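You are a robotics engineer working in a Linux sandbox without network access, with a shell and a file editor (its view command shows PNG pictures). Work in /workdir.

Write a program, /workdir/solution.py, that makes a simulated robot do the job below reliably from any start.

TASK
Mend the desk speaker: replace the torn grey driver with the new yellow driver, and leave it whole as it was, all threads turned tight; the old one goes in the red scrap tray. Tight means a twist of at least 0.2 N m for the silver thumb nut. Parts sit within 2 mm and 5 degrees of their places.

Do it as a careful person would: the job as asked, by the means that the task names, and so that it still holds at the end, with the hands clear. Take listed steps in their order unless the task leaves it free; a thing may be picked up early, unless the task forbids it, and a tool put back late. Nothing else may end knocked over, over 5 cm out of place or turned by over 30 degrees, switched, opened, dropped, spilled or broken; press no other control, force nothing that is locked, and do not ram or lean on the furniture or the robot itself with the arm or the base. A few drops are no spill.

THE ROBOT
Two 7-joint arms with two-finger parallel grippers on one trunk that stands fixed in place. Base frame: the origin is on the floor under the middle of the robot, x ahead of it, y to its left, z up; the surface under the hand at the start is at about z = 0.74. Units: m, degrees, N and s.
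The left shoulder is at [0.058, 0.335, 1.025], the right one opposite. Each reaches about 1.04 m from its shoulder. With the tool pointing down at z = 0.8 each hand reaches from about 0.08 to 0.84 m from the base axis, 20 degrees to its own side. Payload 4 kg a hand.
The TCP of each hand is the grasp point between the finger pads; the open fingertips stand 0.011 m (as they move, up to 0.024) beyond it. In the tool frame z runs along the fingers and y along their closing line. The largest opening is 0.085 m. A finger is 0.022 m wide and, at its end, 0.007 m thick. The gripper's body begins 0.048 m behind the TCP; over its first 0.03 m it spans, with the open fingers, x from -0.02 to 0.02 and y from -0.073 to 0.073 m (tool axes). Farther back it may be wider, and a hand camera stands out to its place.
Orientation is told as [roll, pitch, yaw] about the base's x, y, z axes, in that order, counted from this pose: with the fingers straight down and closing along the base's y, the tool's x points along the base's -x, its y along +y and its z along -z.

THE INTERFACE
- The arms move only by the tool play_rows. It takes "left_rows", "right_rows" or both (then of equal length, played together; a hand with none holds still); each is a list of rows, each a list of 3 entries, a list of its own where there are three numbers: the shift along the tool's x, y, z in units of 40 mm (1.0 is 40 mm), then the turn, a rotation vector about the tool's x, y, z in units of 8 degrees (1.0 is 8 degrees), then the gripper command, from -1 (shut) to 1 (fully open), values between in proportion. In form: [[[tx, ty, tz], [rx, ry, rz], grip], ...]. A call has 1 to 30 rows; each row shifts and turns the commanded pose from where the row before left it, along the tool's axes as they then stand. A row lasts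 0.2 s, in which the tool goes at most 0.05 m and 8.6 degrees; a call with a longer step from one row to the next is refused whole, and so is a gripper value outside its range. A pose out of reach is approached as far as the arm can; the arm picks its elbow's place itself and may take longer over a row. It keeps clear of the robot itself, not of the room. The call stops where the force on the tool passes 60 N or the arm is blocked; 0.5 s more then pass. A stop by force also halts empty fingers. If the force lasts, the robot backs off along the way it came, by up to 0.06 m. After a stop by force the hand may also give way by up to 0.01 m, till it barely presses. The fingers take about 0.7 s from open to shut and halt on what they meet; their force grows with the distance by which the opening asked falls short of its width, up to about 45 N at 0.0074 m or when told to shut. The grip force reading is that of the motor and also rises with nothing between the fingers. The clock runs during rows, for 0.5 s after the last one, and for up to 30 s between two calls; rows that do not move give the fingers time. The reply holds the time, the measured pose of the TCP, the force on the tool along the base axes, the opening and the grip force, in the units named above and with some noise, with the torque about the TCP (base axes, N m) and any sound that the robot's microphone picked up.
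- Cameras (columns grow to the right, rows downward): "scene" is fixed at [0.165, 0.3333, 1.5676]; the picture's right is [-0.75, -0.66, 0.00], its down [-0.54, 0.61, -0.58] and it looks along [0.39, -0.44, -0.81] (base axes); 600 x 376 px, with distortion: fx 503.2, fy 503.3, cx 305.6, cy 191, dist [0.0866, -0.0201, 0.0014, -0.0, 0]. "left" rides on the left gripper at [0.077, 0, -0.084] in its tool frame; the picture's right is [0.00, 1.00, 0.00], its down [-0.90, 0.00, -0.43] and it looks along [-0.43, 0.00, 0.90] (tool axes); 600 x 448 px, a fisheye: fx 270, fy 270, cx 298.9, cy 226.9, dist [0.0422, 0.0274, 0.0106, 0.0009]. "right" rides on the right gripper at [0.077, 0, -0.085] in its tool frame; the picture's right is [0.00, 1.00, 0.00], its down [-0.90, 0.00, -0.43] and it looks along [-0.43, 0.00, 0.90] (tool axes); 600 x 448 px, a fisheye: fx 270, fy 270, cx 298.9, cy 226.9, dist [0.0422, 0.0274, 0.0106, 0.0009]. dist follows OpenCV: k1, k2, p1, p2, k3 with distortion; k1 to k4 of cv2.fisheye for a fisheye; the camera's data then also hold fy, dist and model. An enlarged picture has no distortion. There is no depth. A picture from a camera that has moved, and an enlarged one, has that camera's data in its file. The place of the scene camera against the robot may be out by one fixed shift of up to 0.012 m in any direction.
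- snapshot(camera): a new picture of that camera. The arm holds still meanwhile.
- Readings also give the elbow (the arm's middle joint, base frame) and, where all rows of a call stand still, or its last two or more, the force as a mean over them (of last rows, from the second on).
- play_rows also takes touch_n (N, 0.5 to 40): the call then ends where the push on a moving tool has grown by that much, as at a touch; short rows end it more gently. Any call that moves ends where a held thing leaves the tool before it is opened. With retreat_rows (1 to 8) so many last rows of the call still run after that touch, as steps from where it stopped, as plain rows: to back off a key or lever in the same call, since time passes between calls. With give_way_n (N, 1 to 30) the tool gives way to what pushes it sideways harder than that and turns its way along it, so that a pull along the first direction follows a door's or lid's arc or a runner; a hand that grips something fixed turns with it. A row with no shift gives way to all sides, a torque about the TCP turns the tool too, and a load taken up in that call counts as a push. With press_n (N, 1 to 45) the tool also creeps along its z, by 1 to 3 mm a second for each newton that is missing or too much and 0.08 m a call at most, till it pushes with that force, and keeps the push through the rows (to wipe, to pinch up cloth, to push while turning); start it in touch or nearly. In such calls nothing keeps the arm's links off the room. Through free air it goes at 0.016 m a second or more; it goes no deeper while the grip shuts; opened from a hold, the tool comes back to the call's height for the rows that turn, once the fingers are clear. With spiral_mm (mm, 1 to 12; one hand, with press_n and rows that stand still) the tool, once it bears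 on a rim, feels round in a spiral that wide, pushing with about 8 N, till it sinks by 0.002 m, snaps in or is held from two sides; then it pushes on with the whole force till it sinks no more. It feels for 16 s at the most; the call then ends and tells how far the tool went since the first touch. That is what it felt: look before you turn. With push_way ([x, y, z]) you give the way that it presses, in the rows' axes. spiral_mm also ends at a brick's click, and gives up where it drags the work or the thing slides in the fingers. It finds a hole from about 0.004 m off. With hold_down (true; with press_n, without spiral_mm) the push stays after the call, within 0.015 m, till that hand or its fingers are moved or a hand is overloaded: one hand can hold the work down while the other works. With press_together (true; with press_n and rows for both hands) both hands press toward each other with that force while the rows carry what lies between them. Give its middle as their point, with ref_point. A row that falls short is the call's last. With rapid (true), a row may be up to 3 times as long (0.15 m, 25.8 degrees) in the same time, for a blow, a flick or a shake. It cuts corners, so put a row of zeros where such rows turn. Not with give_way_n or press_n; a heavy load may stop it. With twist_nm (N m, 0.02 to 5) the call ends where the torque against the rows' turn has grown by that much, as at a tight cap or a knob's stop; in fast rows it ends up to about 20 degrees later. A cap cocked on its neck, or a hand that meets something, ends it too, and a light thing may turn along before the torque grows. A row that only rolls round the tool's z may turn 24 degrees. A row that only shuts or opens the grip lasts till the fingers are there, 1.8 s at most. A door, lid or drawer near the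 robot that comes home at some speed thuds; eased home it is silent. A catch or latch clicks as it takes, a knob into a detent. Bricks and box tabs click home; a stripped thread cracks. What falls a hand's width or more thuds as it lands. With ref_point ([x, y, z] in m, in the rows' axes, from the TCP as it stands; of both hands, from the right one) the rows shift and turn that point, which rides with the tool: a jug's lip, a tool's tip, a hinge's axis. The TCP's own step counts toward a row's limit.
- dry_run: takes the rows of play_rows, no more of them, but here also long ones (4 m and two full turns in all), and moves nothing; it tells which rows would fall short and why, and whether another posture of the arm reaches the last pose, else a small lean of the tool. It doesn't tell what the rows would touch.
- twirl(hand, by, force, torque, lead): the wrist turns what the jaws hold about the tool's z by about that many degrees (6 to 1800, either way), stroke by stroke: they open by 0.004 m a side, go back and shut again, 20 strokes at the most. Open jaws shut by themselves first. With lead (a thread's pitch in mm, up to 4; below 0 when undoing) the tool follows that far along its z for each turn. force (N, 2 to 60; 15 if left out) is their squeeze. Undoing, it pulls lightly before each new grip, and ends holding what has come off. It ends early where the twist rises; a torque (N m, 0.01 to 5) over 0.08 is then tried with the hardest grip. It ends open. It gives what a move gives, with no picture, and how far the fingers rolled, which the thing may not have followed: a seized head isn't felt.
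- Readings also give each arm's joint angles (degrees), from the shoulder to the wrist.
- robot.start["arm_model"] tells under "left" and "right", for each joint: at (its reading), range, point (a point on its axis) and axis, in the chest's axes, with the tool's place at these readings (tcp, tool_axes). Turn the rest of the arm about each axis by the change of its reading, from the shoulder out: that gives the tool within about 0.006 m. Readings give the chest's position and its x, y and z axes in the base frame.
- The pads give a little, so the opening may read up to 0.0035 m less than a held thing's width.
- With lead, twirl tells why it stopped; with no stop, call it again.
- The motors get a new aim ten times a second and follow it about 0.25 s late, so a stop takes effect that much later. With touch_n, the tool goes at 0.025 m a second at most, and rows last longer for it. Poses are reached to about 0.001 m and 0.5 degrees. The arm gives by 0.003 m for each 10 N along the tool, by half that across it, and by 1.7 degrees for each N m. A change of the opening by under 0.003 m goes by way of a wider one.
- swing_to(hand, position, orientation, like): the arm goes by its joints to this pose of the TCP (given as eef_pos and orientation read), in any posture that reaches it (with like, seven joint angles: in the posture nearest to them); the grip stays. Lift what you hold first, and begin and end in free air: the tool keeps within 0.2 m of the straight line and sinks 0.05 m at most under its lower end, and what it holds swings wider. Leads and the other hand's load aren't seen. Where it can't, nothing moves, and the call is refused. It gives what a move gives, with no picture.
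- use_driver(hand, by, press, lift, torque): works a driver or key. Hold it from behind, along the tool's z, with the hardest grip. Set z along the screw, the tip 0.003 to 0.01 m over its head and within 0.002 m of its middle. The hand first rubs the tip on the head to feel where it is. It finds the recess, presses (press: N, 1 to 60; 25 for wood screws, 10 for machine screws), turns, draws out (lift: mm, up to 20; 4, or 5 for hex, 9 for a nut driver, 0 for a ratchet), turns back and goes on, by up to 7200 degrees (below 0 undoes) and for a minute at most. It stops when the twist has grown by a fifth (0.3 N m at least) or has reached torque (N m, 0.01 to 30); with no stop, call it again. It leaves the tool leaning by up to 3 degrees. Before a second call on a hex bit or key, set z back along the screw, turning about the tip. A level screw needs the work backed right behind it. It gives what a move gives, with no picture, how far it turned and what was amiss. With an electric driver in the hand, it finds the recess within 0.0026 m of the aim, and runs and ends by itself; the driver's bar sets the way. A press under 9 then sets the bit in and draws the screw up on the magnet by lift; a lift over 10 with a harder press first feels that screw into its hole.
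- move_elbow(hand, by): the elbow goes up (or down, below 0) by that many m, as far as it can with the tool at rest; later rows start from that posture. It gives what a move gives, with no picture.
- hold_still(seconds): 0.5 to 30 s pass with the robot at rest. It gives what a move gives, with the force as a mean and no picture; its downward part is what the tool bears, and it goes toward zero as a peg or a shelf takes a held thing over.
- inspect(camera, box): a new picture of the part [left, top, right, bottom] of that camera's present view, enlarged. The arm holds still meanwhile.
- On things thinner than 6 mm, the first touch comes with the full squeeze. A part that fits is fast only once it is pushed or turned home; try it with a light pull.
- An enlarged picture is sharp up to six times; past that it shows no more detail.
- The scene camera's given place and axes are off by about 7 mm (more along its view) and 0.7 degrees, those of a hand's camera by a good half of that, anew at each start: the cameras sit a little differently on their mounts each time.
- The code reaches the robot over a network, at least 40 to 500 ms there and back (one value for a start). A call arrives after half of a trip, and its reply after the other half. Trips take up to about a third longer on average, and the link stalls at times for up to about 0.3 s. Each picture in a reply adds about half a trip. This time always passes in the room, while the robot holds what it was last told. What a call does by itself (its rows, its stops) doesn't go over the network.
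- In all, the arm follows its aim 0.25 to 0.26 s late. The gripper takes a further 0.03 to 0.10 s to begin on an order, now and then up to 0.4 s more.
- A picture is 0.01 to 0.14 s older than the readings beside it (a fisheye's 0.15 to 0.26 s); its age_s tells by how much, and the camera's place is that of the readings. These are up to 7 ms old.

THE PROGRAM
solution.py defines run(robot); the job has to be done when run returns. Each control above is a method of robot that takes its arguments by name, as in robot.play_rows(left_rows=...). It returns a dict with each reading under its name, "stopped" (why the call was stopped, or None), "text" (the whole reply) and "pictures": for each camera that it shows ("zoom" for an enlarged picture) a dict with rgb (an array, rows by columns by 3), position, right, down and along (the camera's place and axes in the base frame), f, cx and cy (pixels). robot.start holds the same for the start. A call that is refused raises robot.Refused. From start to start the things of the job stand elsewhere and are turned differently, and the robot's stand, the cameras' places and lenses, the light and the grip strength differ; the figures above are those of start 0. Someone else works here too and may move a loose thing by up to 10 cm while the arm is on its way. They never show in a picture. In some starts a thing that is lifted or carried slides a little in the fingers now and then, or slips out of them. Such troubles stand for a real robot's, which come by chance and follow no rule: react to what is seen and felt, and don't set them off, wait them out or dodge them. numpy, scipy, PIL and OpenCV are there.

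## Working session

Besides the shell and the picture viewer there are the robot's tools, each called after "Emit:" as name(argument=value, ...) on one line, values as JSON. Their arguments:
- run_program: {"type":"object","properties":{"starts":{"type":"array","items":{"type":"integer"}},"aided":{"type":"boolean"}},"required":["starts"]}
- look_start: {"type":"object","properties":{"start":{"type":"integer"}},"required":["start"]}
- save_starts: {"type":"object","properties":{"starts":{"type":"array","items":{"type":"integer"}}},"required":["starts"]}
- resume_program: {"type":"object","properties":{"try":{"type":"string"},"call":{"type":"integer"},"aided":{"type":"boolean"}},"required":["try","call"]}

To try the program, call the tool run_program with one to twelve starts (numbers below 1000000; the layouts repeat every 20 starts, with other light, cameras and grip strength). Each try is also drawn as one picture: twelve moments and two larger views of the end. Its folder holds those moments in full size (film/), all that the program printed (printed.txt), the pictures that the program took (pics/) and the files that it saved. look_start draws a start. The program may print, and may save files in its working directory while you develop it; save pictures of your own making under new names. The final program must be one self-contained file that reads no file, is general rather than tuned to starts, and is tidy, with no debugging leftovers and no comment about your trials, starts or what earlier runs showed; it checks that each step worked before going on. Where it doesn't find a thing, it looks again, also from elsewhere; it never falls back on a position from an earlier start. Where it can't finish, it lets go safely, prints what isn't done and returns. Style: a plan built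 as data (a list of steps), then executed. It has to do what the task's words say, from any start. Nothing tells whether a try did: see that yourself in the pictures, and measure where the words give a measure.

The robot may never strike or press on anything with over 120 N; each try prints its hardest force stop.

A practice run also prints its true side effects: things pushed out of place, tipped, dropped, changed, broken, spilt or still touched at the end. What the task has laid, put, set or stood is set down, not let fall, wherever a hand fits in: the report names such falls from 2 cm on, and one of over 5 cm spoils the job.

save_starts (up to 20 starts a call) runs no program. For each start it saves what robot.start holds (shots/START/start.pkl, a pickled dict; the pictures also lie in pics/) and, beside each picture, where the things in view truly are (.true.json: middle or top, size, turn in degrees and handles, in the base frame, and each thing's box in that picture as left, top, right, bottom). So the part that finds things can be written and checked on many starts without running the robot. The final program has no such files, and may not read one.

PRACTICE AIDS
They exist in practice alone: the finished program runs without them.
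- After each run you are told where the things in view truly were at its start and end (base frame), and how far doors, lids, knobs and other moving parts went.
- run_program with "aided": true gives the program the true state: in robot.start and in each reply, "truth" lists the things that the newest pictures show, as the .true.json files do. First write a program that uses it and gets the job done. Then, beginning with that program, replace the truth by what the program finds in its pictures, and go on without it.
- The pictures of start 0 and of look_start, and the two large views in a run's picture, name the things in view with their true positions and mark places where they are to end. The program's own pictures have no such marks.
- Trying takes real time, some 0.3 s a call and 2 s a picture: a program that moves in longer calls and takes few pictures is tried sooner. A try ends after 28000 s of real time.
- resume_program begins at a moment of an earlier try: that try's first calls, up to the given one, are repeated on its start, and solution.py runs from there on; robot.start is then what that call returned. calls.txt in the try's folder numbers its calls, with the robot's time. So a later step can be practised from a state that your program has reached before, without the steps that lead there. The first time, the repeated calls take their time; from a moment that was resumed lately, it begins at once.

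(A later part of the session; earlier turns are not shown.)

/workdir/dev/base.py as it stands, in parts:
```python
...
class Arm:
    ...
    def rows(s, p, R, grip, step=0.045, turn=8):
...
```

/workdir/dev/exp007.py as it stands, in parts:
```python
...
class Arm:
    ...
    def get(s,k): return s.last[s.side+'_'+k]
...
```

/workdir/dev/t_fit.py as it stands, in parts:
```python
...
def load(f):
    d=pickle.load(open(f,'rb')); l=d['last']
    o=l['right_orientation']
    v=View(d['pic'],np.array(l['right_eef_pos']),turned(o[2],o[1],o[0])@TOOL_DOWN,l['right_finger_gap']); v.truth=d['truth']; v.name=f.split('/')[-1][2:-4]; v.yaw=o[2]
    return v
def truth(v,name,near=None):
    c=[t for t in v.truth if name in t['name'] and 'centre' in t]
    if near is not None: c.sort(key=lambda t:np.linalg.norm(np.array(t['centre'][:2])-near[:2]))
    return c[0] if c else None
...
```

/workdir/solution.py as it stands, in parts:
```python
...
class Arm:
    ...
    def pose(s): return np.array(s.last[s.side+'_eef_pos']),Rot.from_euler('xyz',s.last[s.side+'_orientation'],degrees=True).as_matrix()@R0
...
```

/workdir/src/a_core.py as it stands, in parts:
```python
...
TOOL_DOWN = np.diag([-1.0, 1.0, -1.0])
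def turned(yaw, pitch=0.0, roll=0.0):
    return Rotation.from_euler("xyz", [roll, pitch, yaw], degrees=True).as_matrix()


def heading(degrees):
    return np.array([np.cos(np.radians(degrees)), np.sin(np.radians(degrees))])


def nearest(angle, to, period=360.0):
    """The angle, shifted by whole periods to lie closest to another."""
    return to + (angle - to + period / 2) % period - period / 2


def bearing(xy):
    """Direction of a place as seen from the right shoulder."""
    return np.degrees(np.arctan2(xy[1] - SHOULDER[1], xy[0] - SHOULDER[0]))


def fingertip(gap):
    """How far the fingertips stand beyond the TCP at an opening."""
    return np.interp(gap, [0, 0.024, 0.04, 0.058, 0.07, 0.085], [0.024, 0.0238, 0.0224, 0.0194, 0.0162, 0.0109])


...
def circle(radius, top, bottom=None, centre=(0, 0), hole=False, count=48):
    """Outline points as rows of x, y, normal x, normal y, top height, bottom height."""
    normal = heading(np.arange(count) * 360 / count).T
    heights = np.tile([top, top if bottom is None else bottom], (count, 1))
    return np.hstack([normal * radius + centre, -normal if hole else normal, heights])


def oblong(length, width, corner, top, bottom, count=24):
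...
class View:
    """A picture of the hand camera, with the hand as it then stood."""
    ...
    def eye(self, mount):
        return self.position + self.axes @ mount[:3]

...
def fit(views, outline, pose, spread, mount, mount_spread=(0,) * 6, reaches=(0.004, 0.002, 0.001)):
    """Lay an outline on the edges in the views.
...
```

View /tmp/m.png

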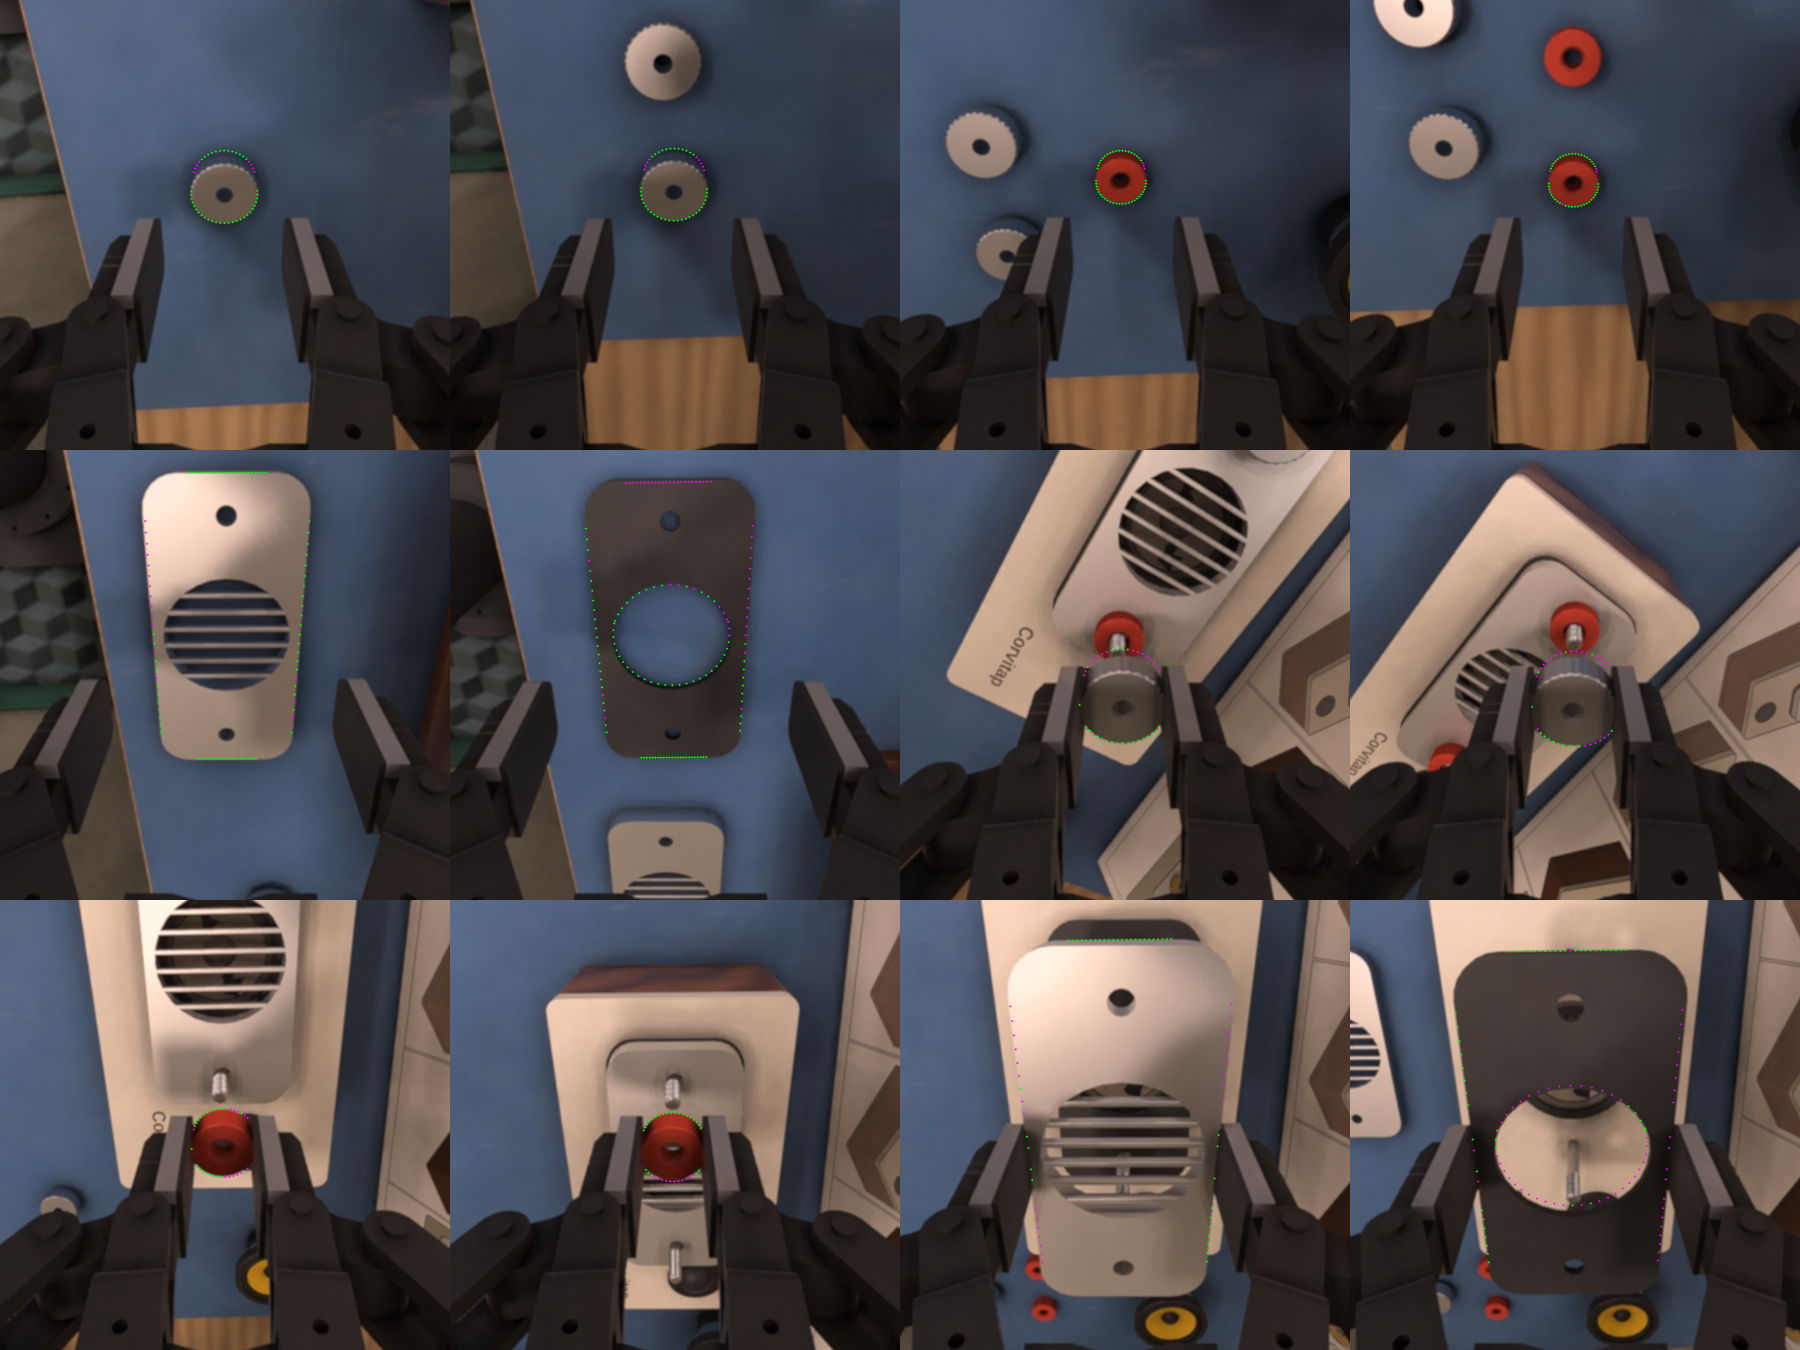

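View /tmp/m2.png

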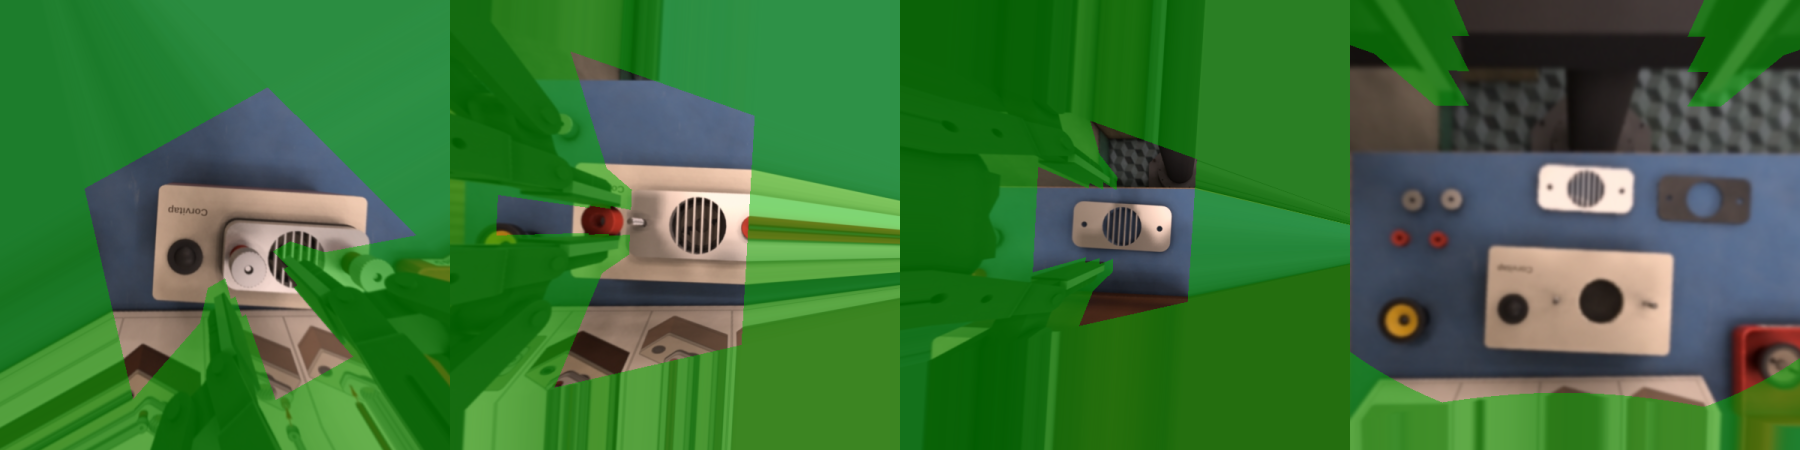

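```bash
cd /workdir && python - <<'EOF'
import json
for t in json.load(open('shots/0/pics/000_right.true.json')) if True else []:
    print(t)
EOF
ls shots/0 shots/0/pics; cat > dev/t_joint.py <<'EOF'
import sys; sys.path.insert(0,'/workdir/dev')
from t_fit import *
from scipy.optimize import least_squares
R='/workdir/runs/007_start0/z_%s.pkl'
CAB=oblong(.2,.11,.01,.072,np.nan)
O={'nut':(circle(.013,.014,0),.007),'wash':(circle(.01,.009,0),.0045),'grille':(oblong(.122,.057,.015,.009,0),.0045),'plate':(oblong(.122,.06,.015,.004,0),.002),'cab':(CAB,.056)}
L=[('table_nutA','nut','silver thumb'),('table_nutB','nut','silver thumb'),('table_washA','wash','washer'),('table_washB','wash','washer'),('table_grille','grille','grille'),('table_plate','plate','clamp'),('hand_washA','wash','washer'),('hand_washB','wash','washer'),('hand_grille','grille','grille'),('hand_plate','plate','clamp')]
L+=[(t,'cab','cabinet') for t in 'cal0 cal1 cal2 cal3 above_nutA above_nutB above_washA above_washB above_grille above_plate above_old empty hand_old hand_washA hand_nutA hand_nutB overview_zoom'.split()]
m=np.array([ 0.0006 ,0.0024,-0.0094,0.4429,-0.52,0.6504])
for tag,key,name in L:
    v=load(R%tag); t=truth(v,name,v.tcp); o,h=O[key]
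    p0=np.array([*t['centre'],0,0,t['yaw']]); p0[2]-=h
    if 'table' in tag or key=='cab': p0[2]=.74
    p,_,s=fit([v],o,p0,[.005,.005,.01,0,0,3 if key in('grille','plate','cab') else 0],m,reaches=(.004,.002,.0015,.001))
    e=v.eye(m); d=(p-p0)[:3]
    print('%-14s %-6s'%(tag,key),'cam',np.round(d@v.axes*1e3,1),'tool',np.round(d@v.tool*1e3,1),np.round((p-p0)[5],2),round(s,2),'dist',np.round((p0[:3]+[0,0,o[0,4]]-e)@v.axes*1e3),'age',v.data.get('age_s'))
EOF
python dev/t_joint.py
```

```text
time_s
things
shots/0:
pics
start.pkl

shots/0/pics:
000_left.json
000_left.png
000_left.true.json
000_right.json
000_right.png
000_right.true.json
000_scene.json
000_scene.png
000_scene.true.json
table_nutA     nut    cam [-0.5  2.   1.1] tool [-2.3 -0.5  0.1] 0.0 0.79 dist [ -0.   6. 169.] age 0.206
table_nutB     nut    cam [0.2 1.7 0.5] tool [-1.7  0.2 -0.3] 0.0 0.81 dist [ -1.   5. 170.] age 0.174
table_washA    wash   cam [0.5 1.5 2.8] tool [-2.5  0.5  1.9] 0.0 0.94 dist [ -3.   1. 173.] age 0.174
table_washB    wash   cam [-0.3  1.4  2.5] tool [-2.4 -0.3  1.6] 0.0 0.9 dist [ -1.   3. 175.] age 0.207
table_grille   grille cam [0.4 2.4 0.2] tool [-2.2  0.4 -0.9] -0.39 0.98 dist [ -1.   3. 169.] age 0.2
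table_plate    plate  cam [ 0.5  1.6 -1.7] tool [-0.7  0.5 -2.2] -0.91 1.0 dist [ -3.   4. 174.] age 0.193
hand_washA     wash   cam [-0.2  1.9  4.1] tool [-3.5 -0.2  2.9] 0.0 0.91 dist [ -1.  22. 133.] age 0.181
hand_washB     wash   cam [ 0.2  2.2 -3.7] tool [-0.4  0.2 -4.3] 0.0 0.81 dist [ -2.  22. 133.] age 0.177
hand_grille    grille cam [ 0.2  4.1 -6.3] tool [-1.   0.2 -7.5] 2.14 0.33 dist [ -2.  22. 131.] age 0.187
hand_plate     plate  cam [ 0.1  1.8 -1.4] tool [-1.   0.1 -2.1] -0.07 0.91 dist [ -2.  23. 134.] age 0.203
cal0           cab    cam [-0.2 -0.2  0.1] tool [ 0.1 -0.2  0.2] -0.59 1.0 dist [-51. -66. 247.] age 0.198
cal1           cab    cam [-0.   0.2 -0.5] tool [ 0.  -0.  -0.5] -0.43 1.0 dist [ 38. -12. 208.] age 0.204
cal2           cab    cam [0.  0.2 0.1] tool [-0.2  0.   0.1] -0.43 0.94 dist [ -1. -49. 203.] age 0.184
cal3           cab    cam [-2.1 -1.1 -0.7] tool [ 1.3 -2.1 -0.1] -0.53 0.9 dist [ 50. -37. 262.] age 0.204
above_nutA     cab    cam [-2.   0.6  0.3] tool [-0.6 -2.  -0. ] -0.47 0.94 dist [ 20.   3. 204.] age 0.178
above_nutB     cab    cam [-1.2 -0.2  0.1] tool [ 0.2 -1.2  0.2] -0.45 0.9 dist [-53. -52. 179.] age 0.186
above_washA    cab    cam [ 1.1  0.5 -0.4] tool [-0.2  1.1 -0.6] -0.46 1.0 dist [ -3. -30. 190.] age 0.204
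above_washB    cab    cam [ 0.3  0.2 -0.4] tool [ 0.   0.3 -0.5] -0.32 1.0 dist [ -5.  56. 229.] age 0.184
above_grille   cab    cam [0.4 1.1 0.5] tool [-1.2  0.4 -0. ] -0.79 1.0 dist [ -4.  10. 208.] age 0.197
above_plate    cab    cam [ 0.9  0.9 -0. ] tool [-0.8  0.9 -0.4] -0.82 1.0 dist [ -4.  10. 205.] age 0.207
above_old      cab    cam [0.9 1.3 0.6] tool [-1.4  0.9 -0. ] -0.9 1.0 dist [ -2.  11. 208.] age 0.203
empty          cab    cam [0.5 1.7 1. ] tool [-1.9  0.5  0.2] -0.65 1.0 dist [ -1.   2. 224.] age 0.2
hand_old       cab    cam [ 1.1  0.5 -1. ] tool [-0.   1.1 -1.1] -0.82 0.71 dist [ -2.  -2. 235.] age 0.186
hand_washA     cab    cam [ 0.8  0.2 -0.2] tool [-0.1  0.8 -0.3] -0.3 1.0 dist [ -3. -30. 190.] age 0.181
hand_nutA      cab    cam [0.  0.9 0.3] tool [-1.   0.  -0.2] -0.6 1.0 dist [  9. -25. 190.] age 0.193
hand_nutB      cab    cam [-0.1  0.3 -0.7] tool [ 0.1 -0.1 -0.8] -0.42 0.91 dist [-46.  38. 222.] age 0.204
overview_zoom  cab    cam [ 1.2 -1.3 -2.5] tool [ 2.2  1.2 -1.7] -0.74 0.97 dist [  -6. -147.  276.] age 0.176
```

```bash
cd /workdir && cat > src/b_hand.py <<'EOF'


# ---------------------------------------------------------------- the hand

class Hand:
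    """Turns poses into rows, and keeps track of where the arm was last told to be."""

    def __init__(self, robot, side):
        self.robot, self.side, self.reply = robot, side, robot.start
        self.aim, self.axes = self.position, self.tool
        self.yaw, self.lean, self.opening = self.read("orientation")[2], 0.0, self.gap

    def read(self, name):
        return self.reply[f"{self.side}_{name}"]

    @property
    def position(self):
        return np.array(self.read("eef_pos"))

    @property
    def tool(self):
        return turned(*self.read("orientation")[::-1]) @ TOOL_DOWN

    @property
    def gap(self):
        return self.read("finger_gap")

    def row(self, aim, axes):
        shift = self.axes.T @ (aim - self.aim) / 0.04
        turn = Rotation.from_matrix(self.axes.T @ axes).as_rotvec(degrees=True) / 8
        self.aim, self.axes = aim, axes
        return [shift.tolist(), turn.tolist(), float(np.clip(self.opening / 0.0425 - 1, -1, 1))]

    def wait(self, count=1, opening=None):
        """Rows that stand still; the first one may work the fingers."""
        if opening is not None:
            self.opening = opening
        return [[[0, 0, 0], [0, 0, 0], self.row(self.aim, self.axes)[2]]] * count

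    def line(self, xy=None, z=None, yaw=None, lean=None, step=0.045):
        """Rows along a straight line; what is left out stays as it is."""
        start = np.array([*self.aim, self.yaw, self.lean])
        wanted = [*(self.aim[:2] if xy is None else xy[:2]), z, yaw, lean]
        end = np.array([old if new is None else new for old, new in zip(start, wanted)])
        count = int(np.ceil(max(np.linalg.norm(end[:3] - start[:3]) / step, np.hypot(*(end - start)[3:]) / 7.5, 1)))
        self.yaw, self.lean = end[3:]
        return [self.row(s[:3], turned(s[3], s[4]) @ TOOL_DOWN) for s in np.linspace(start, end, count + 1)[1:]]

    def roll(self, yaw, rise=0.0, step=23.5):
        """Rows that only turn the tool about its own axis and follow a thread along it."""
        count = int(np.ceil(max(abs(yaw - self.yaw) / step, 1)))
        spin = Rotation.from_euler("z", (self.yaw - yaw) / count, degrees=True).as_matrix()
        self.yaw = yaw
        return [self.row(self.aim - self.axes[:, 2] * rise / count, self.axes @ spin) for _ in range(count)]

    def play(self, rows, trust=0.3, **options):
        """Play the rows. Gives the reason for a stop, or None."""
        for first in range(0, len(rows), 30):
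            self.reply = self.robot.play_rows(**{f"{self.side}_rows": rows[first:first + 30]}, **options)
            if self.reply["stopped"]:
                break
        self.follow(1.0 if self.reply["stopped"] else trust)
        return self.reply["stopped"]

    def follow(self, trust):
        """Draw the tracked aim toward the measured pose."""
        error = Rotation.from_matrix(self.tool @ self.axes.T).as_rotvec()
        self.aim = self.aim + trust * (self.position - self.aim)
        self.axes = Rotation.from_rotvec(trust * error).as_matrix() @ self.axes
        if trust == 1.0:
            self.yaw = self.measured_yaw()

    def measured_yaw(self):
        """The yaw with its whole turns, which the last wrist joint tells."""
        expected = bearing(self.position) - 170 + 1.15 * self.read("joint angles")[6]
        return nearest(self.read("orientation")[2], expected)

    def view(self, box=None):
        """A picture from the hand: the whole fisheye, or an enlarged part of it."""
        if box is None:
            picture = self.robot.snapshot(camera=self.side)["pictures"][self.side]
        else:
            picture = self.robot.inspect(camera=self.side, box=list(box))["pictures"]["zoom"]
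        return View(picture, self.position, self.tool, self.gap)
EOF
cat > dev/hook.py <<'EOF'


# ---- development hook
import pickle, sys
np.set_printoptions(precision=4, suppress=True, linewidth=170)
_N=[0]; _TRUTH=[[]]
class Spy:
    def __init__(s,r): s._r=r; s.start=r.start; s.Refused=r.Refused
    def __getattr__(s,k):
        f=getattr(s._r,k)
        def g(**kw):
            r=f(**kw); _N[0]+=1
            if r.get('truth'): _TRUTH[0]=r['truth']
            return r
        return g
_play=Hand.play
def _play2(s,rows,trust=0.3,tag=None,**o):
    aim,axes=s.aim.copy(),s.axes.copy(); out=_play(s,rows,trust,**o); l=s.reply
    tag=tag or sys._getframe(1).f_code.co_name
    print('%3d %-10s %6.1f'%(_N[0],tag[:10],l['time']),s.position,'y%.0f'%s.yaw,'e',np.round((s.position-aim)*1e3,1),np.round(Rotation.from_matrix(s.tool@axes.T).as_rotvec(degrees=True),1),'F',s.read('ft_force'),'T',s.read('wrist_torque')[2],'g',s.gap,s.read('grasp_force'),'j7',s.read('joint angles')[6],'el',s.read('elbow')[1],'STOP '+out[8:110] if out else '',l.get('sound') or '')
    return out
Hand.play=_play2
_view=Hand.view
def _view2(s,box=None,tag=None):
    v=_view(s,box); tag='%03d_%s'%(_N[0],tag or sys._getframe(1).f_code.co_name); v.name=tag; v.truth=_TRUTH[0]
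    pickle.dump(dict(pic=v.data,truth=_TRUTH[0],last={k:x for k,x in s.reply.items() if k!='pictures'}),open('z_%s.pkl'%tag,'wb'))
    return v
Hand.view=_view2
def true_of(name,near=None):
    c=[t for t in _TRUTH[0] if name in t['name'] and 'centre' in t]
    if near is not None: c.sort(key=lambda t:np.linalg.norm(np.array(t['centre'][:2])-near[:2]))
    return c[0] if c else None
EOF
cat > /tmp/run.py <<'EOF'
CAB=np.vstack([oblong(.2,.11,.01,.072,np.nan),circle(.017,.0725,centre=(.071,.012))])
P={'nut':('silver thumb',.026,.014,.002,circle(.013,.014,0)),'wash':('washer',.02,.009,.0015,circle(.01,.009,0)),
   'grille':('grille',.057,.009,.002,oblong(.122,.057,.015,.009,0)),'plate':('clamp',.06,.004,-.0003,oblong(.122,.06,.015,.004,0)),
   'new':('yellow driver',.056,.036,.0308,circle(.028,.036,np.nan)),'old':('grey driver',.056,.036,.0308,circle(.028,.036,np.nan))}
BOX=(150,80,450,380)
def run(robot):
    robot=Spy(robot); h=Hand(robot,'right'); h.yaw=h.measured_yaw()
    cab=np.array([.516,-.056,.74,0,0,-92.]); c=cab[:2].copy(); n=bearing(c)-180; V=[]
    for dy,z,back,side,lean in [(0,.97,.02,.07,0),(0,.97,.02,-.07,0),(0,.90,0,0,0),(60,.90,0,0,0),(90,.97,.03,.05,0),(30,.91,0,-.04,0),(-30,.91,.06,0,12),(-90,.97,0,-.05,0),(-90,.90,0,0,0),(-170,.90,0,0,0),(-120,.95,-.05,0.04,0)]:
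        y=n+dy; h.play(h.line(c+back*heading(y)+side*heading(y+90),z,y,lean)+h.wait(4),tag='cal'); V.append(h.view((130,30,470,370),'cal'))
    cab,m,s=fit(V,CAB,cab,[.01,.01,0,0,0,3],np.zeros(6),[.004,.004,.006,.5,.5,.5],(.012,.008,.005,.003,.002,.001,.001)); print(cab,m,s)
    S=dict(cab=cab)
    def at(d): return S['cab'][:2]+d*heading(S['cab'][5])
    def relook(tag):
        v=h.view(BOX,tag); S['cab'],_,s=fit([v],CAB,S['cab'],[.003,.003,0,0,0,1.5],m,reaches=(.003,.0015,.001)); print('   cab',S['cab'],round(s,2),true_of('cabinet')['centre']); return v
    def pick(key,xy,z0,yaw,lean=0,usefit=True):
        name,w,ht,up,o=P[key]; zg=z0+up+fingertip(w); h.opening=w+.013
        h.play(h.line(z=max(.90,h.aim[2]))+h.line(xy,max(.90,zg+.05),yaw,lean)+h.line(z=zg+ht-up+.028)+h.wait(3),tag='above'); v=h.view(BOX,'table_'+key)
        t=true_of(name,np.array(xy)); p0=np.array([*t['centre'][:2],z0,0,0,nearest(t['yaw'],yaw,180) if key in('grille','plate') else yaw])
        p,_,s=fit([v],o,p0,[.005,.005,0,0,0,3 if key in('grille','plate') else 0],m); print('   part',p,s,t['centre'],t['yaw'],t['tilt'])
        if not usefit: p=p0
        h.play(h.line(p[:2],h.aim[2]-.012,p[5])+h.line(z=zg,step=.005),touch_n=6,tag='down')
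        h.play(h.wait(1,0),trust=0,tag='grip'); h.view(BOX,'grip_'+key)
        return up+fingertip(w)
    def setdown(key,xy,z0,yaw,drop):
        h.play(h.line(z=.93 if key=='old' else .90,step=.02)+h.line(xy,yaw=yaw,lean=0)+h.line(z=z0+drop+.008),tag='over')
        h.play(h.line(z=z0+drop-.005,step=.003),touch_n=3,tag='set')
        h.play(h.wait(1,P[key][1]+.012)+h.line(z=.90),tag='free')
    def insert(key,d,seat,yaw,drop,off=(0,0),release=True):
        name=P[key][0]; top=.852
        h.play(h.line(z=top+.008+drop,step=.03)+h.line(at(d),yaw=yaw,lean=0)+h.wait(3),tag='hover'); relook('hover_'+key); t=true_of(name,h.position); print('   held',t['centre'],t['yaw'],t['tilt'])
        if key in('grille','plate'): yaw=nearest(S['cab'][5],yaw,180)
        h.play(h.line(at(d)+off,top+.003+drop if key!='new' else .818+drop,yaw)+h.wait(1),trust=.7,tag='fine')
        h.play(h.line(at(d)+off,step=.004)+h.line(z=seat+drop-.004,step=.004),touch_n=8,tag='insert'); print('   bottom at',h.position[2]-drop)
        if release:
            h.play(h.wait(1,P[key][1]+.012)+h.line(z=.90)+h.wait(2),tag='free'); relook('put_'+key); t=true_of(name,h.position); print('   put',t['centre'],t['yaw'],t['tilt'])
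    drop=pick('plate',[.599,.188],.761,-135,0,False); setdown('plate',[.372,-.05],.74,-92,drop)
    drop=pick('old',at(-.024),.782,-92); setdown('old',[.47,.22],.74,-135,drop)
    drop=pick('new',[.542,-.27],.74,-190); insert('new',-.024,.782,-92,drop)
    drop=pick('plate',[.372,-.05],.74,-92); insert('plate',-.024,.818,-92,drop)
    drop=pick('grille',[.387,.111],.74,-92); insert('grille',-.024,.822,-92,drop)
    drop=pick('wash',[.439,-.24],.74,-190); insert('wash',.023,.831,-190,drop)
    drop=pick('wash',[.439,-.29],.74,-190); insert('wash',-.071,.831,-190,drop,(.0018,0))
    drop=pick('nut',[.389,-.22],.74,-200); y0=bearing(at(.023))-100; insert('nut',.023,.846,y0,drop,release=False)
    xy=h.aim[:2].copy()
    h.play(h.roll(y0-250),press_n=3,trust=1.0,tag='start'); z=h.position[2]; h.view(BOX,'started'); print(true_of('silver thumb',h.position))
    if not h.play(h.line(z=z+.006,step=.002),touch_n=4,tag='pull'): print('not engaged')
    for k in range(12):
        h.play(h.wait(1,.034)+h.line(xy,z)+h.roll(y0)+h.wait(1,.0235),trust=.15,tag='back')
        z-=.0007
        stop=h.play(h.roll(y0-250,-.0007),trust=.15,twist_nm=.08,tag='stroke')
        if stop: print(h.reply['text']); break
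    h.view(BOX,'seated'); print(true_of('silver thumb',h.position),true_of('cabinet'))
    h.play(h.wait(1,.034)+h.line(xy,z)+h.roll(y0-40)+h.wait(1,0),trust=.15,tag='back')
    for k in range(8):
        h.play(h.roll(h.yaw-4,step=2)+h.wait(2),trust=0,tag='tighten')
        if abs(h.read('wrist_torque')[2])>.4: break
    h.view(BOX,'tight'); print(true_of('silver thumb',h.position),true_of('cabinet'))
    h.play(h.wait(1,.036)+h.line(z=.90)+h.wait(3),tag='free'); relook('end')
EOF
cat src/a_core.py src/b_hand.py dev/hook.py /tmp/run.py > solution.py; python -c "import solution"
```

```text
(no output)
```

Emit:
resume_program(try="runs/007_start0", call=133, aided=true)

```text
start 0: the program crashed; ended at 350 s after 29 calls; force stops 0; side effects: none; picture: runs/009_start0/film.png
truly, at the start (base frame, m): wooden speaker cabinet middle [0.513, -0.054, 0.796], turned -93.0 degrees; new yellow driver middle [0.542, -0.27, 0.758], turned -107.0 degrees; black clamp plate middle [0.514, -0.03, 0.82], turned -93.0 degrees; silver grille middle [0.514, -0.03, 0.826], turned -93.0 degrees; red rubber washer middle [0.516, 0.017, 0.835], turned -93.0 degrees; red rubber washer middle [0.511, -0.077, 0.835], turned -93.0 degrees; silver thumb nut middle [0.516, 0.017, 0.847], turned -93.0 degrees; silver thumb nut middle [0.511, -0.077, 0.847], turned -93.0 degrees; torn grey driver middle [0.514, -0.03, 0.8], turned -93.0 degrees; scrap top [0.61, 0.205, 0.744], turned -90.0 degrees; red scrap tray middle [0.61, 0.205, 0.755], turned -90.0 degrees; desk speaker leaflet middle [0.716, -0.103, 0.873], turned -89.0 degrees; red silicone pad middle [0.425, 0.405, 0.744], turned 0.0 degrees; press plate middle [0.595, 0.415, 0.757], turned -90.0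 degrees; yellow buffer middle [0.442, 0.55, 0.746], turned -90.0 degrees; black thumb nut middle [0.382, 0.539, 0.747], turned -90.0 degrees
truly, at the end (base frame, m): wooden speaker cabinet middle [0.516, -0.056, 0.796], turned -92.0 degrees; new yellow driver middle [0.542, -0.27, 0.758], turned -107.0 degrees; black clamp plate middle [0.599, 0.188, 0.763], turned -135.0 degrees; silver grille middle [0.387, 0.111, 0.745], turned -93.0 degrees; red rubber washer middle [0.439, -0.29, 0.744], turned -86.0 degrees; red rubber washer middle [0.439, -0.24, 0.744], turned -84.0 degrees; silver thumb nut middle [0.39, -0.27, 0.747], turned 132.0 degrees; silver thumb nut middle [0.389, -0.22, 0.747], turned 130.0 degrees; torn grey driver middle [0.517, -0.033, 0.8], turned -92.0 degrees; scrap top [0.61, 0.205, 0.744], turned -90.0 degrees; red scrap tray middle [0.61, 0.205, 0.755], turned -90.0 degrees; desk speaker leaflet middle [0.716, -0.103, 0.873], turned -89.0 degrees; press plate middle [0.595, 0.415, 0.757], turned -90.0 degrees; red silicone pad middle [0.425, 0.405, 0.744], turned 0.0 degrees; black thumb nut middle [0.382, 0.539, 0.747], turned -90.0 degrees; yellow buffer middle [0.442, 0.55, 0.746], turned -90.0 degrees
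04] y-319 e [0.1 0.9 0.4] [-0.1 -0.1  0.2] F [-0.4, -0.3, -0.5] T 0.0 g 0.0852 0.1 j7 -166.3 el -0.1921  
 21 cal         340.5 [ 0.4764 -0.1068  0.95  ] y-269 e [-0.8  0.1  0. ] [-0.1 -0.1 -0.1] F [-0.5, -0.1, 0.1] T 0.02 g 0.0852 0.1 j7 -120.2 el -0.2557  
[  0.5168  -0.0573   0.74     0.       0.     -92.2597] [ 0.0012  0.0015 -0.0093  0.2412 -0.4395  0.2428] 0.9905523255813954
 23 above       345.2 [0.5835 0.1524 0.9046] y-135 e [-15.5 -35.6  92.7] [  0.3  -0.2 -16.2] F [0.1, 0.9, 0.3] T -0.01 g 0.0734 0.1 j7 -14.4 el -0.0632  
   part [   0.5977    0.1847    0.761     0.        0.     -135.7366] 0.5 [0.599, 0.188, 0.763] -135.0 16
 25 down        346.4 [0.5845 0.1553 0.8976] y-135 e [-14.5 -32.7 118. ] [  0.3  -0.4 -13.5] F [0.2, 0.4, 0.2] T -0.02 g 0.0734 0.1 j7 -11.6 el -0.059  
 26 grip        347.9 [0.5846 0.1553 0.8978] y-135 e [-10.1 -22.9  82.8] [ 0.2 -0.3 -9.4] F [-0.4, 0.3, 0.6] T -0.04 g 0.0002 32.1 j7 -11.6 el -0.059  
 28 over        349.6 [0.5827 0.1537 0.9145] y-92 e [210.7 203.7 147.9] [  0.8  -0.4 -52.9] F [-0.2, -0.3, -0.2] T 0.01 g 0.0002 32.1 j7 -8.2 el -0.0626  
Traceback (most recent call last):
  File "solution.py", line 313, in run
    drop=pick('plate',[.599,.188],.761,-135,0,False); setdown('plate',[.372,-.05],.74,-92,drop)
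                                                      ~~~~~~~^^^^^^^^^^^^^^^^^^^^^^^^^^^^^^^^^^
  File "solution.py", line 303, in setdown
    h.play(h.line(z=z0+drop-.005,step=.003),touch_n=3,tag='set')
    ~~~~~~^^^^^^^^^^^^^^^^^^^^^^^^^^^^^^^^^^^^^^^^^^^^^^^^^^^^^^
  File "solution.py", line 262, in _play2
    aim,axes=s.aim.copy(),s.axes.copy(); out=_play(s,rows,trust,**o); l=s.reply
                                             ~~~~~^^^^^^^^^^^^^^^^^^
  File "solution.py", line 219, in play
    self.reply = self.robot.play_rows(**{f"{self.side}_rows": rows[first:first + 30]}, **options)
                 ~~~~~~~~~~~~~~~~~~~~^^^^^^^^^^^^^^^^^^^^^^^^^^^^^^^^^^^^^^^^^^^^^^^^^^^^^^^^^^^^
  File "solution.py", line 256, in g
    r=f(**kw); _N[0]+=1
Refused: row 1 steps farther than a row can; nothing moved
```

View /tmp/m.png

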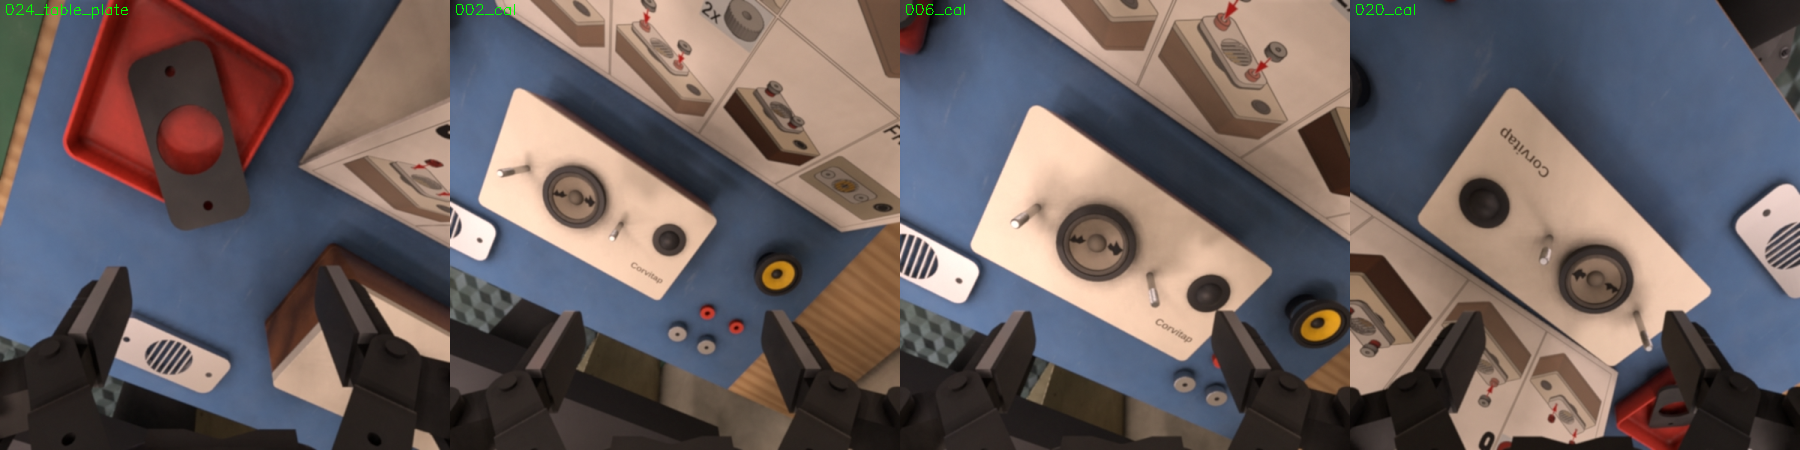

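```bash
cd /workdir && python - <<'EOF'
s=open('src/b_hand.py').read()
old=s[s.index("    def play(self"):s.index("    def follow")]
new='''    def play(self, rows, trust=0.3, **options):
        """Play the rows. Gives the reason why they didn't run to their end, or None."""
        for first in range(0, len(rows), 30):
            self.reply = self.robot.play_rows(**{f"{self.side}_rows": rows[first:first + 30]}, **options)
            if self.reply["stopped"]:
                break
        stop = self.reply["stopped"]
        askew = Rotation.from_matrix(self.tool @ self.axes.T).magnitude() > np.radians(5)
        if not stop and (askew or np.linalg.norm(self.position - self.aim) > 0.012):
            stop = "fell short"
        self.follow(1.0 if stop else trust)
        return stop

'''
open('src/b_hand.py','w').write(s.replace(old,new))
s=open('/tmp/run.py').read()
a=s.index("    for dy,z,back"); b=s.index("    S=dict")
s=s[:a]+"    cab=np.array([.5168,-.0573,.74,0,0,-92.26]); m=np.array([0.0012,0.0015,-0.0093,0.2412,-0.4395,0.2428])\n"+s[b:]
a=s.index("    drop=pick('plate',[.599"); b=s.index("    drop=pick('old'")
s=s[:a]+'''    h.play(h.line([.42,-.25],1.0,-190),tag='away')
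    l=Hand(robot,'left'); l.measured_yaw=lambda:l.read('orientation')[2]; l.opening=.073
    tz=(turned(45,16)@TOOL_DOWN)[:,2]; g=np.array([.5995,.187,.763])-tz*(fingertip(.06)-.003)
    l.play(l.line(g-tz*.1,(g-tz*.1)[2],45,16)+l.line(g-tz*.03,(g-tz*.03)[2])); l.play(l.line(g,g[2],step=.005),touch_n=6); l.play(l.wait(1,0))
    l.play(l.line(z=.88)+l.line([.45,.1],.88,88,0)+l.line([.372,-.05])+l.line(z=.77)); l.play(l.line(z=.752,step=.003),touch_n=3); l.play(l.wait(1,.072)+l.line(z=.9)+l.line([.33,.42],1.08,0))
'''+s[b:]
open('/tmp/run.py','w').write(s)
s=open('dev/hook.py').read()
s=s.replace("    return out\nHand.play","    if out=='fell short': print(l['text'][l['text'].find('chest axes'):])\n    return out\nHand.play")
open('dev/hook.py','w').write(s)
EOF
cat src/a_core.py src/b_hand.py dev/hook.py /tmp/run.py > solution.py; python -c "import solution"
```

```text
(no output)
```

Emit:
resume_program(try="runs/007_start0", call=133, aided=true)

```text
start 0: the program ran to its end; ended at 585 s after 117 calls; force stops 0; side effects: none; picture: runs/010_start0/film.png
truly, at the start (base frame, m): wooden speaker cabinet middle [0.513, -0.054, 0.796], turned -93.0 degrees; new yellow driver middle [0.542, -0.27, 0.758], turned -107.0 degrees; black clamp plate middle [0.514, -0.03, 0.82], turned -93.0 degrees; silver grille middle [0.514, -0.03, 0.826], turned -93.0 degrees; red rubber washer middle [0.516, 0.017, 0.835], turned -93.0 degrees; red rubber washer middle [0.511, -0.077, 0.835], turned -93.0 degrees; silver thumb nut middle [0.516, 0.017, 0.847], turned -93.0 degrees; silver thumb nut middle [0.511, -0.077, 0.847], turned -93.0 degrees; torn grey driver middle [0.514, -0.03, 0.8], turned -93.0 degrees; scrap top [0.61, 0.205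, 0.744], turned -90.0 degrees; red scrap tray middle [0.61, 0.205, 0.755], turned -90.0 degrees; desk speaker leaflet middle [0.716, -0.103, 0.873], turned -89.0 degrees; red silicone pad middle [0.425, 0.405, 0.744], turned 0.0 degrees; press plate middle [0.595, 0.415, 0.757], turned -90.0 degrees; yellow buffer middle [0.442, 0.55, 0.746], turned -90.0 degrees; black thumb nut middle [0.382, 0.539, 0.747], turned -90.0 degrees
truly, at the end (base frame, m): wooden speaker cabinet middle [0.517, -0.057, 0.796], turned -92.0 degrees; new yellow driver middle [0.518, -0.033, 0.8], turned -9.0 degrees; black clamp plate middle [0.519, -0.032, 0.824], turned -92.0 degrees; silver grille middle [0.518, -0.033, 0.83], turned -92.0 degrees; red rubber washer middle [0.523, 0.013, 0.851], turned -90.0 degrees; red rubber washer middle [0.517, -0.08, 0.833], turned -78.0 degrees; silver thumb nut middle [0.39, -0.27, 0.747], turned 132.0 degrees; silver thumb nut middle [0.517, -0.08, 0.846], turned -105.0 degrees; torn grey driver middle [0.47, 0.222, 0.758], turned -135.0 degrees; scrap top [0.61, 0.205, 0.744], turned -90.0 degrees; desk speaker leaflet middle [0.716, -0.103, 0.873], turned -89.0 degrees; red scrap tray middle [0.61, 0.205, 0.755], turned -90.0 degrees; red silicone pad middle [0.425, 0.405, 0.744], turned 0.0 degrees; black thumb nut middle [0.382, 0.539, 0.747], turned -90.0 degrees; yellow buffer middle [0.442, 0.55, 0.746], turned -90.0 degrees; black thumb nut middle [0.382, 0.601, 0.747], turned -90.0 degrees
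s allow a turn about the tool's z of: [100.0, -340.0]
chest position: [0.0002, -0.0002, 1.0249]
chest axes: [[1.0, 0.0, 0.0], [0.0, 1.0, 0.0], [0.0, 0.0, 1.0]]
stops so far: 1, the hardest at 64 N
stopped in row 10 (right hand): the torque grew by the amount asked; the commanded pose is now the measured one
{'name': 'silver thumb nut', 'centre': [0.517, -0.08, 0.846], 'size': [0.026, 0.026, 0.014], 'yaw': -74.0, 'tilt': 0, 'foot_top_z': [0.839, 0.853]} {'name': 'wooden speaker cabinet', 'centre': [0.518, -0.057, 0.796], 'size': [0.2, 0.11, 0.112], 'yaw': -92.0, 'tilt': 0, 'foot_top_z': [0.74, 0.852]}
106 back        568.9 [ 0.517 -0.08   0.864] y-111 e [ 0.6  0.4 -0.3] [0.1 0.1 0. ] F [-0.1, 0.4, 0.1] T 0.04 g 0.0255 44.4 j7 -5.3 el -0.3822  
107 tighten     570.4 [ 0.517  -0.0801  0.864 ] y-115 e [ 0.5  0.2 -0.3] [ 0.2 -0.  -0.3] F [2.0, 0.5, 0.4] T 0.07 g 0.0255 44.7 j7 -9.3 el -0.3817  
108 tighten     571.9 [ 0.517  -0.08    0.8639] y-119 e [ 0.5  0.3 -0.4] [-0.1  0.1 -0.1] F [2.1, 2.5, 0.0] T -0.01 g 0.0255 45.0 j7 -12.7 el -0.383  
109 tighten     573.3 [ 0.5169 -0.0801  0.8639] y-123 e [ 0.4  0.2 -0.4] [ 0.1  0.  -0.1] F [1.7, 2.7, -0.3] T 0.03 g 0.0255 44.8 j7 -16.4 el -0.3808  
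110 tighten     574.8 [ 0.5169 -0.0801  0.8639] y-127 e [ 0.4  0.2 -0.4] [0.1 0.  0. ] F [-0.1, 0.8, 0.8] T 0.02 g 0.0255 44.9 j7 -20.3 el -0.3808  
111 tighten     576.3 [ 0.5169 -0.0801  0.8639] y-131 e [ 0.4  0.2 -0.4] [0.1 0.  0.1] F [-0.2, 0.7, 0.0] T 0.04 g 0.0255 44.6 j7 -23.9 el -0.3813  
112 tighten     577.8 [ 0.5169 -0.0801  0.8639] y-135 e [ 0.4  0.2 -0.4] [ 0.2 -0.1 -0.1] F [2.5, 2.9, -0.1] T 0.03 g 0.0255 44.5 j7 -27.8 el -0.3788  
113 tighten     579.2 [ 0.5169 -0.0801  0.8639] y-139 e [ 0.4  0.2 -0.4] [ 0.1 -0.  -0.1] F [3.1, 1.2, -1.0] T 0.02 g 0.0255 44.7 j7 -31.4 el -0.3768  
114 tighten     581.5 [ 0.5169 -0.0801  0.8639] y-143 e [ 0.4  0.2 -0.4] [ 0.1 -0.   0. ] F [0.0, 0.6, -0.2] T -0.03 g 0.0255 45.0 j7 -35.3 el -0.3768  
{'name': 'silver thumb nut', 'centre': [0.517, -0.08, 0.846], 'size': [0.026, 0.026, 0.014], 'yaw': -105.0, 'tilt': 0, 'foot_top_z': [0.839, 0.853]} {'name': 'wooden speaker cabinet', 'centre': [0.518, -0.057, 0.796], 'size': [0.2, 0.11, 0.112], 'yaw': -92.0, 'tilt': 0, 'foot_top_z': [0.74, 0.852]}
116 free        584.4 [ 0.516  -0.0816  0.9006] y-143 e [-0.5 -1.3  0.6] [ 0.1 -0.   0. ] F [0.4, 0.1, 0.7] T 0.0 g 0.0365 0.0 j7 -33.6 el -0.3798  
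   cab [  0.5187  -0.0578   0.74     0.       0.     -91.8365] 1.0 [0.517, -0.057, 0.796]
```

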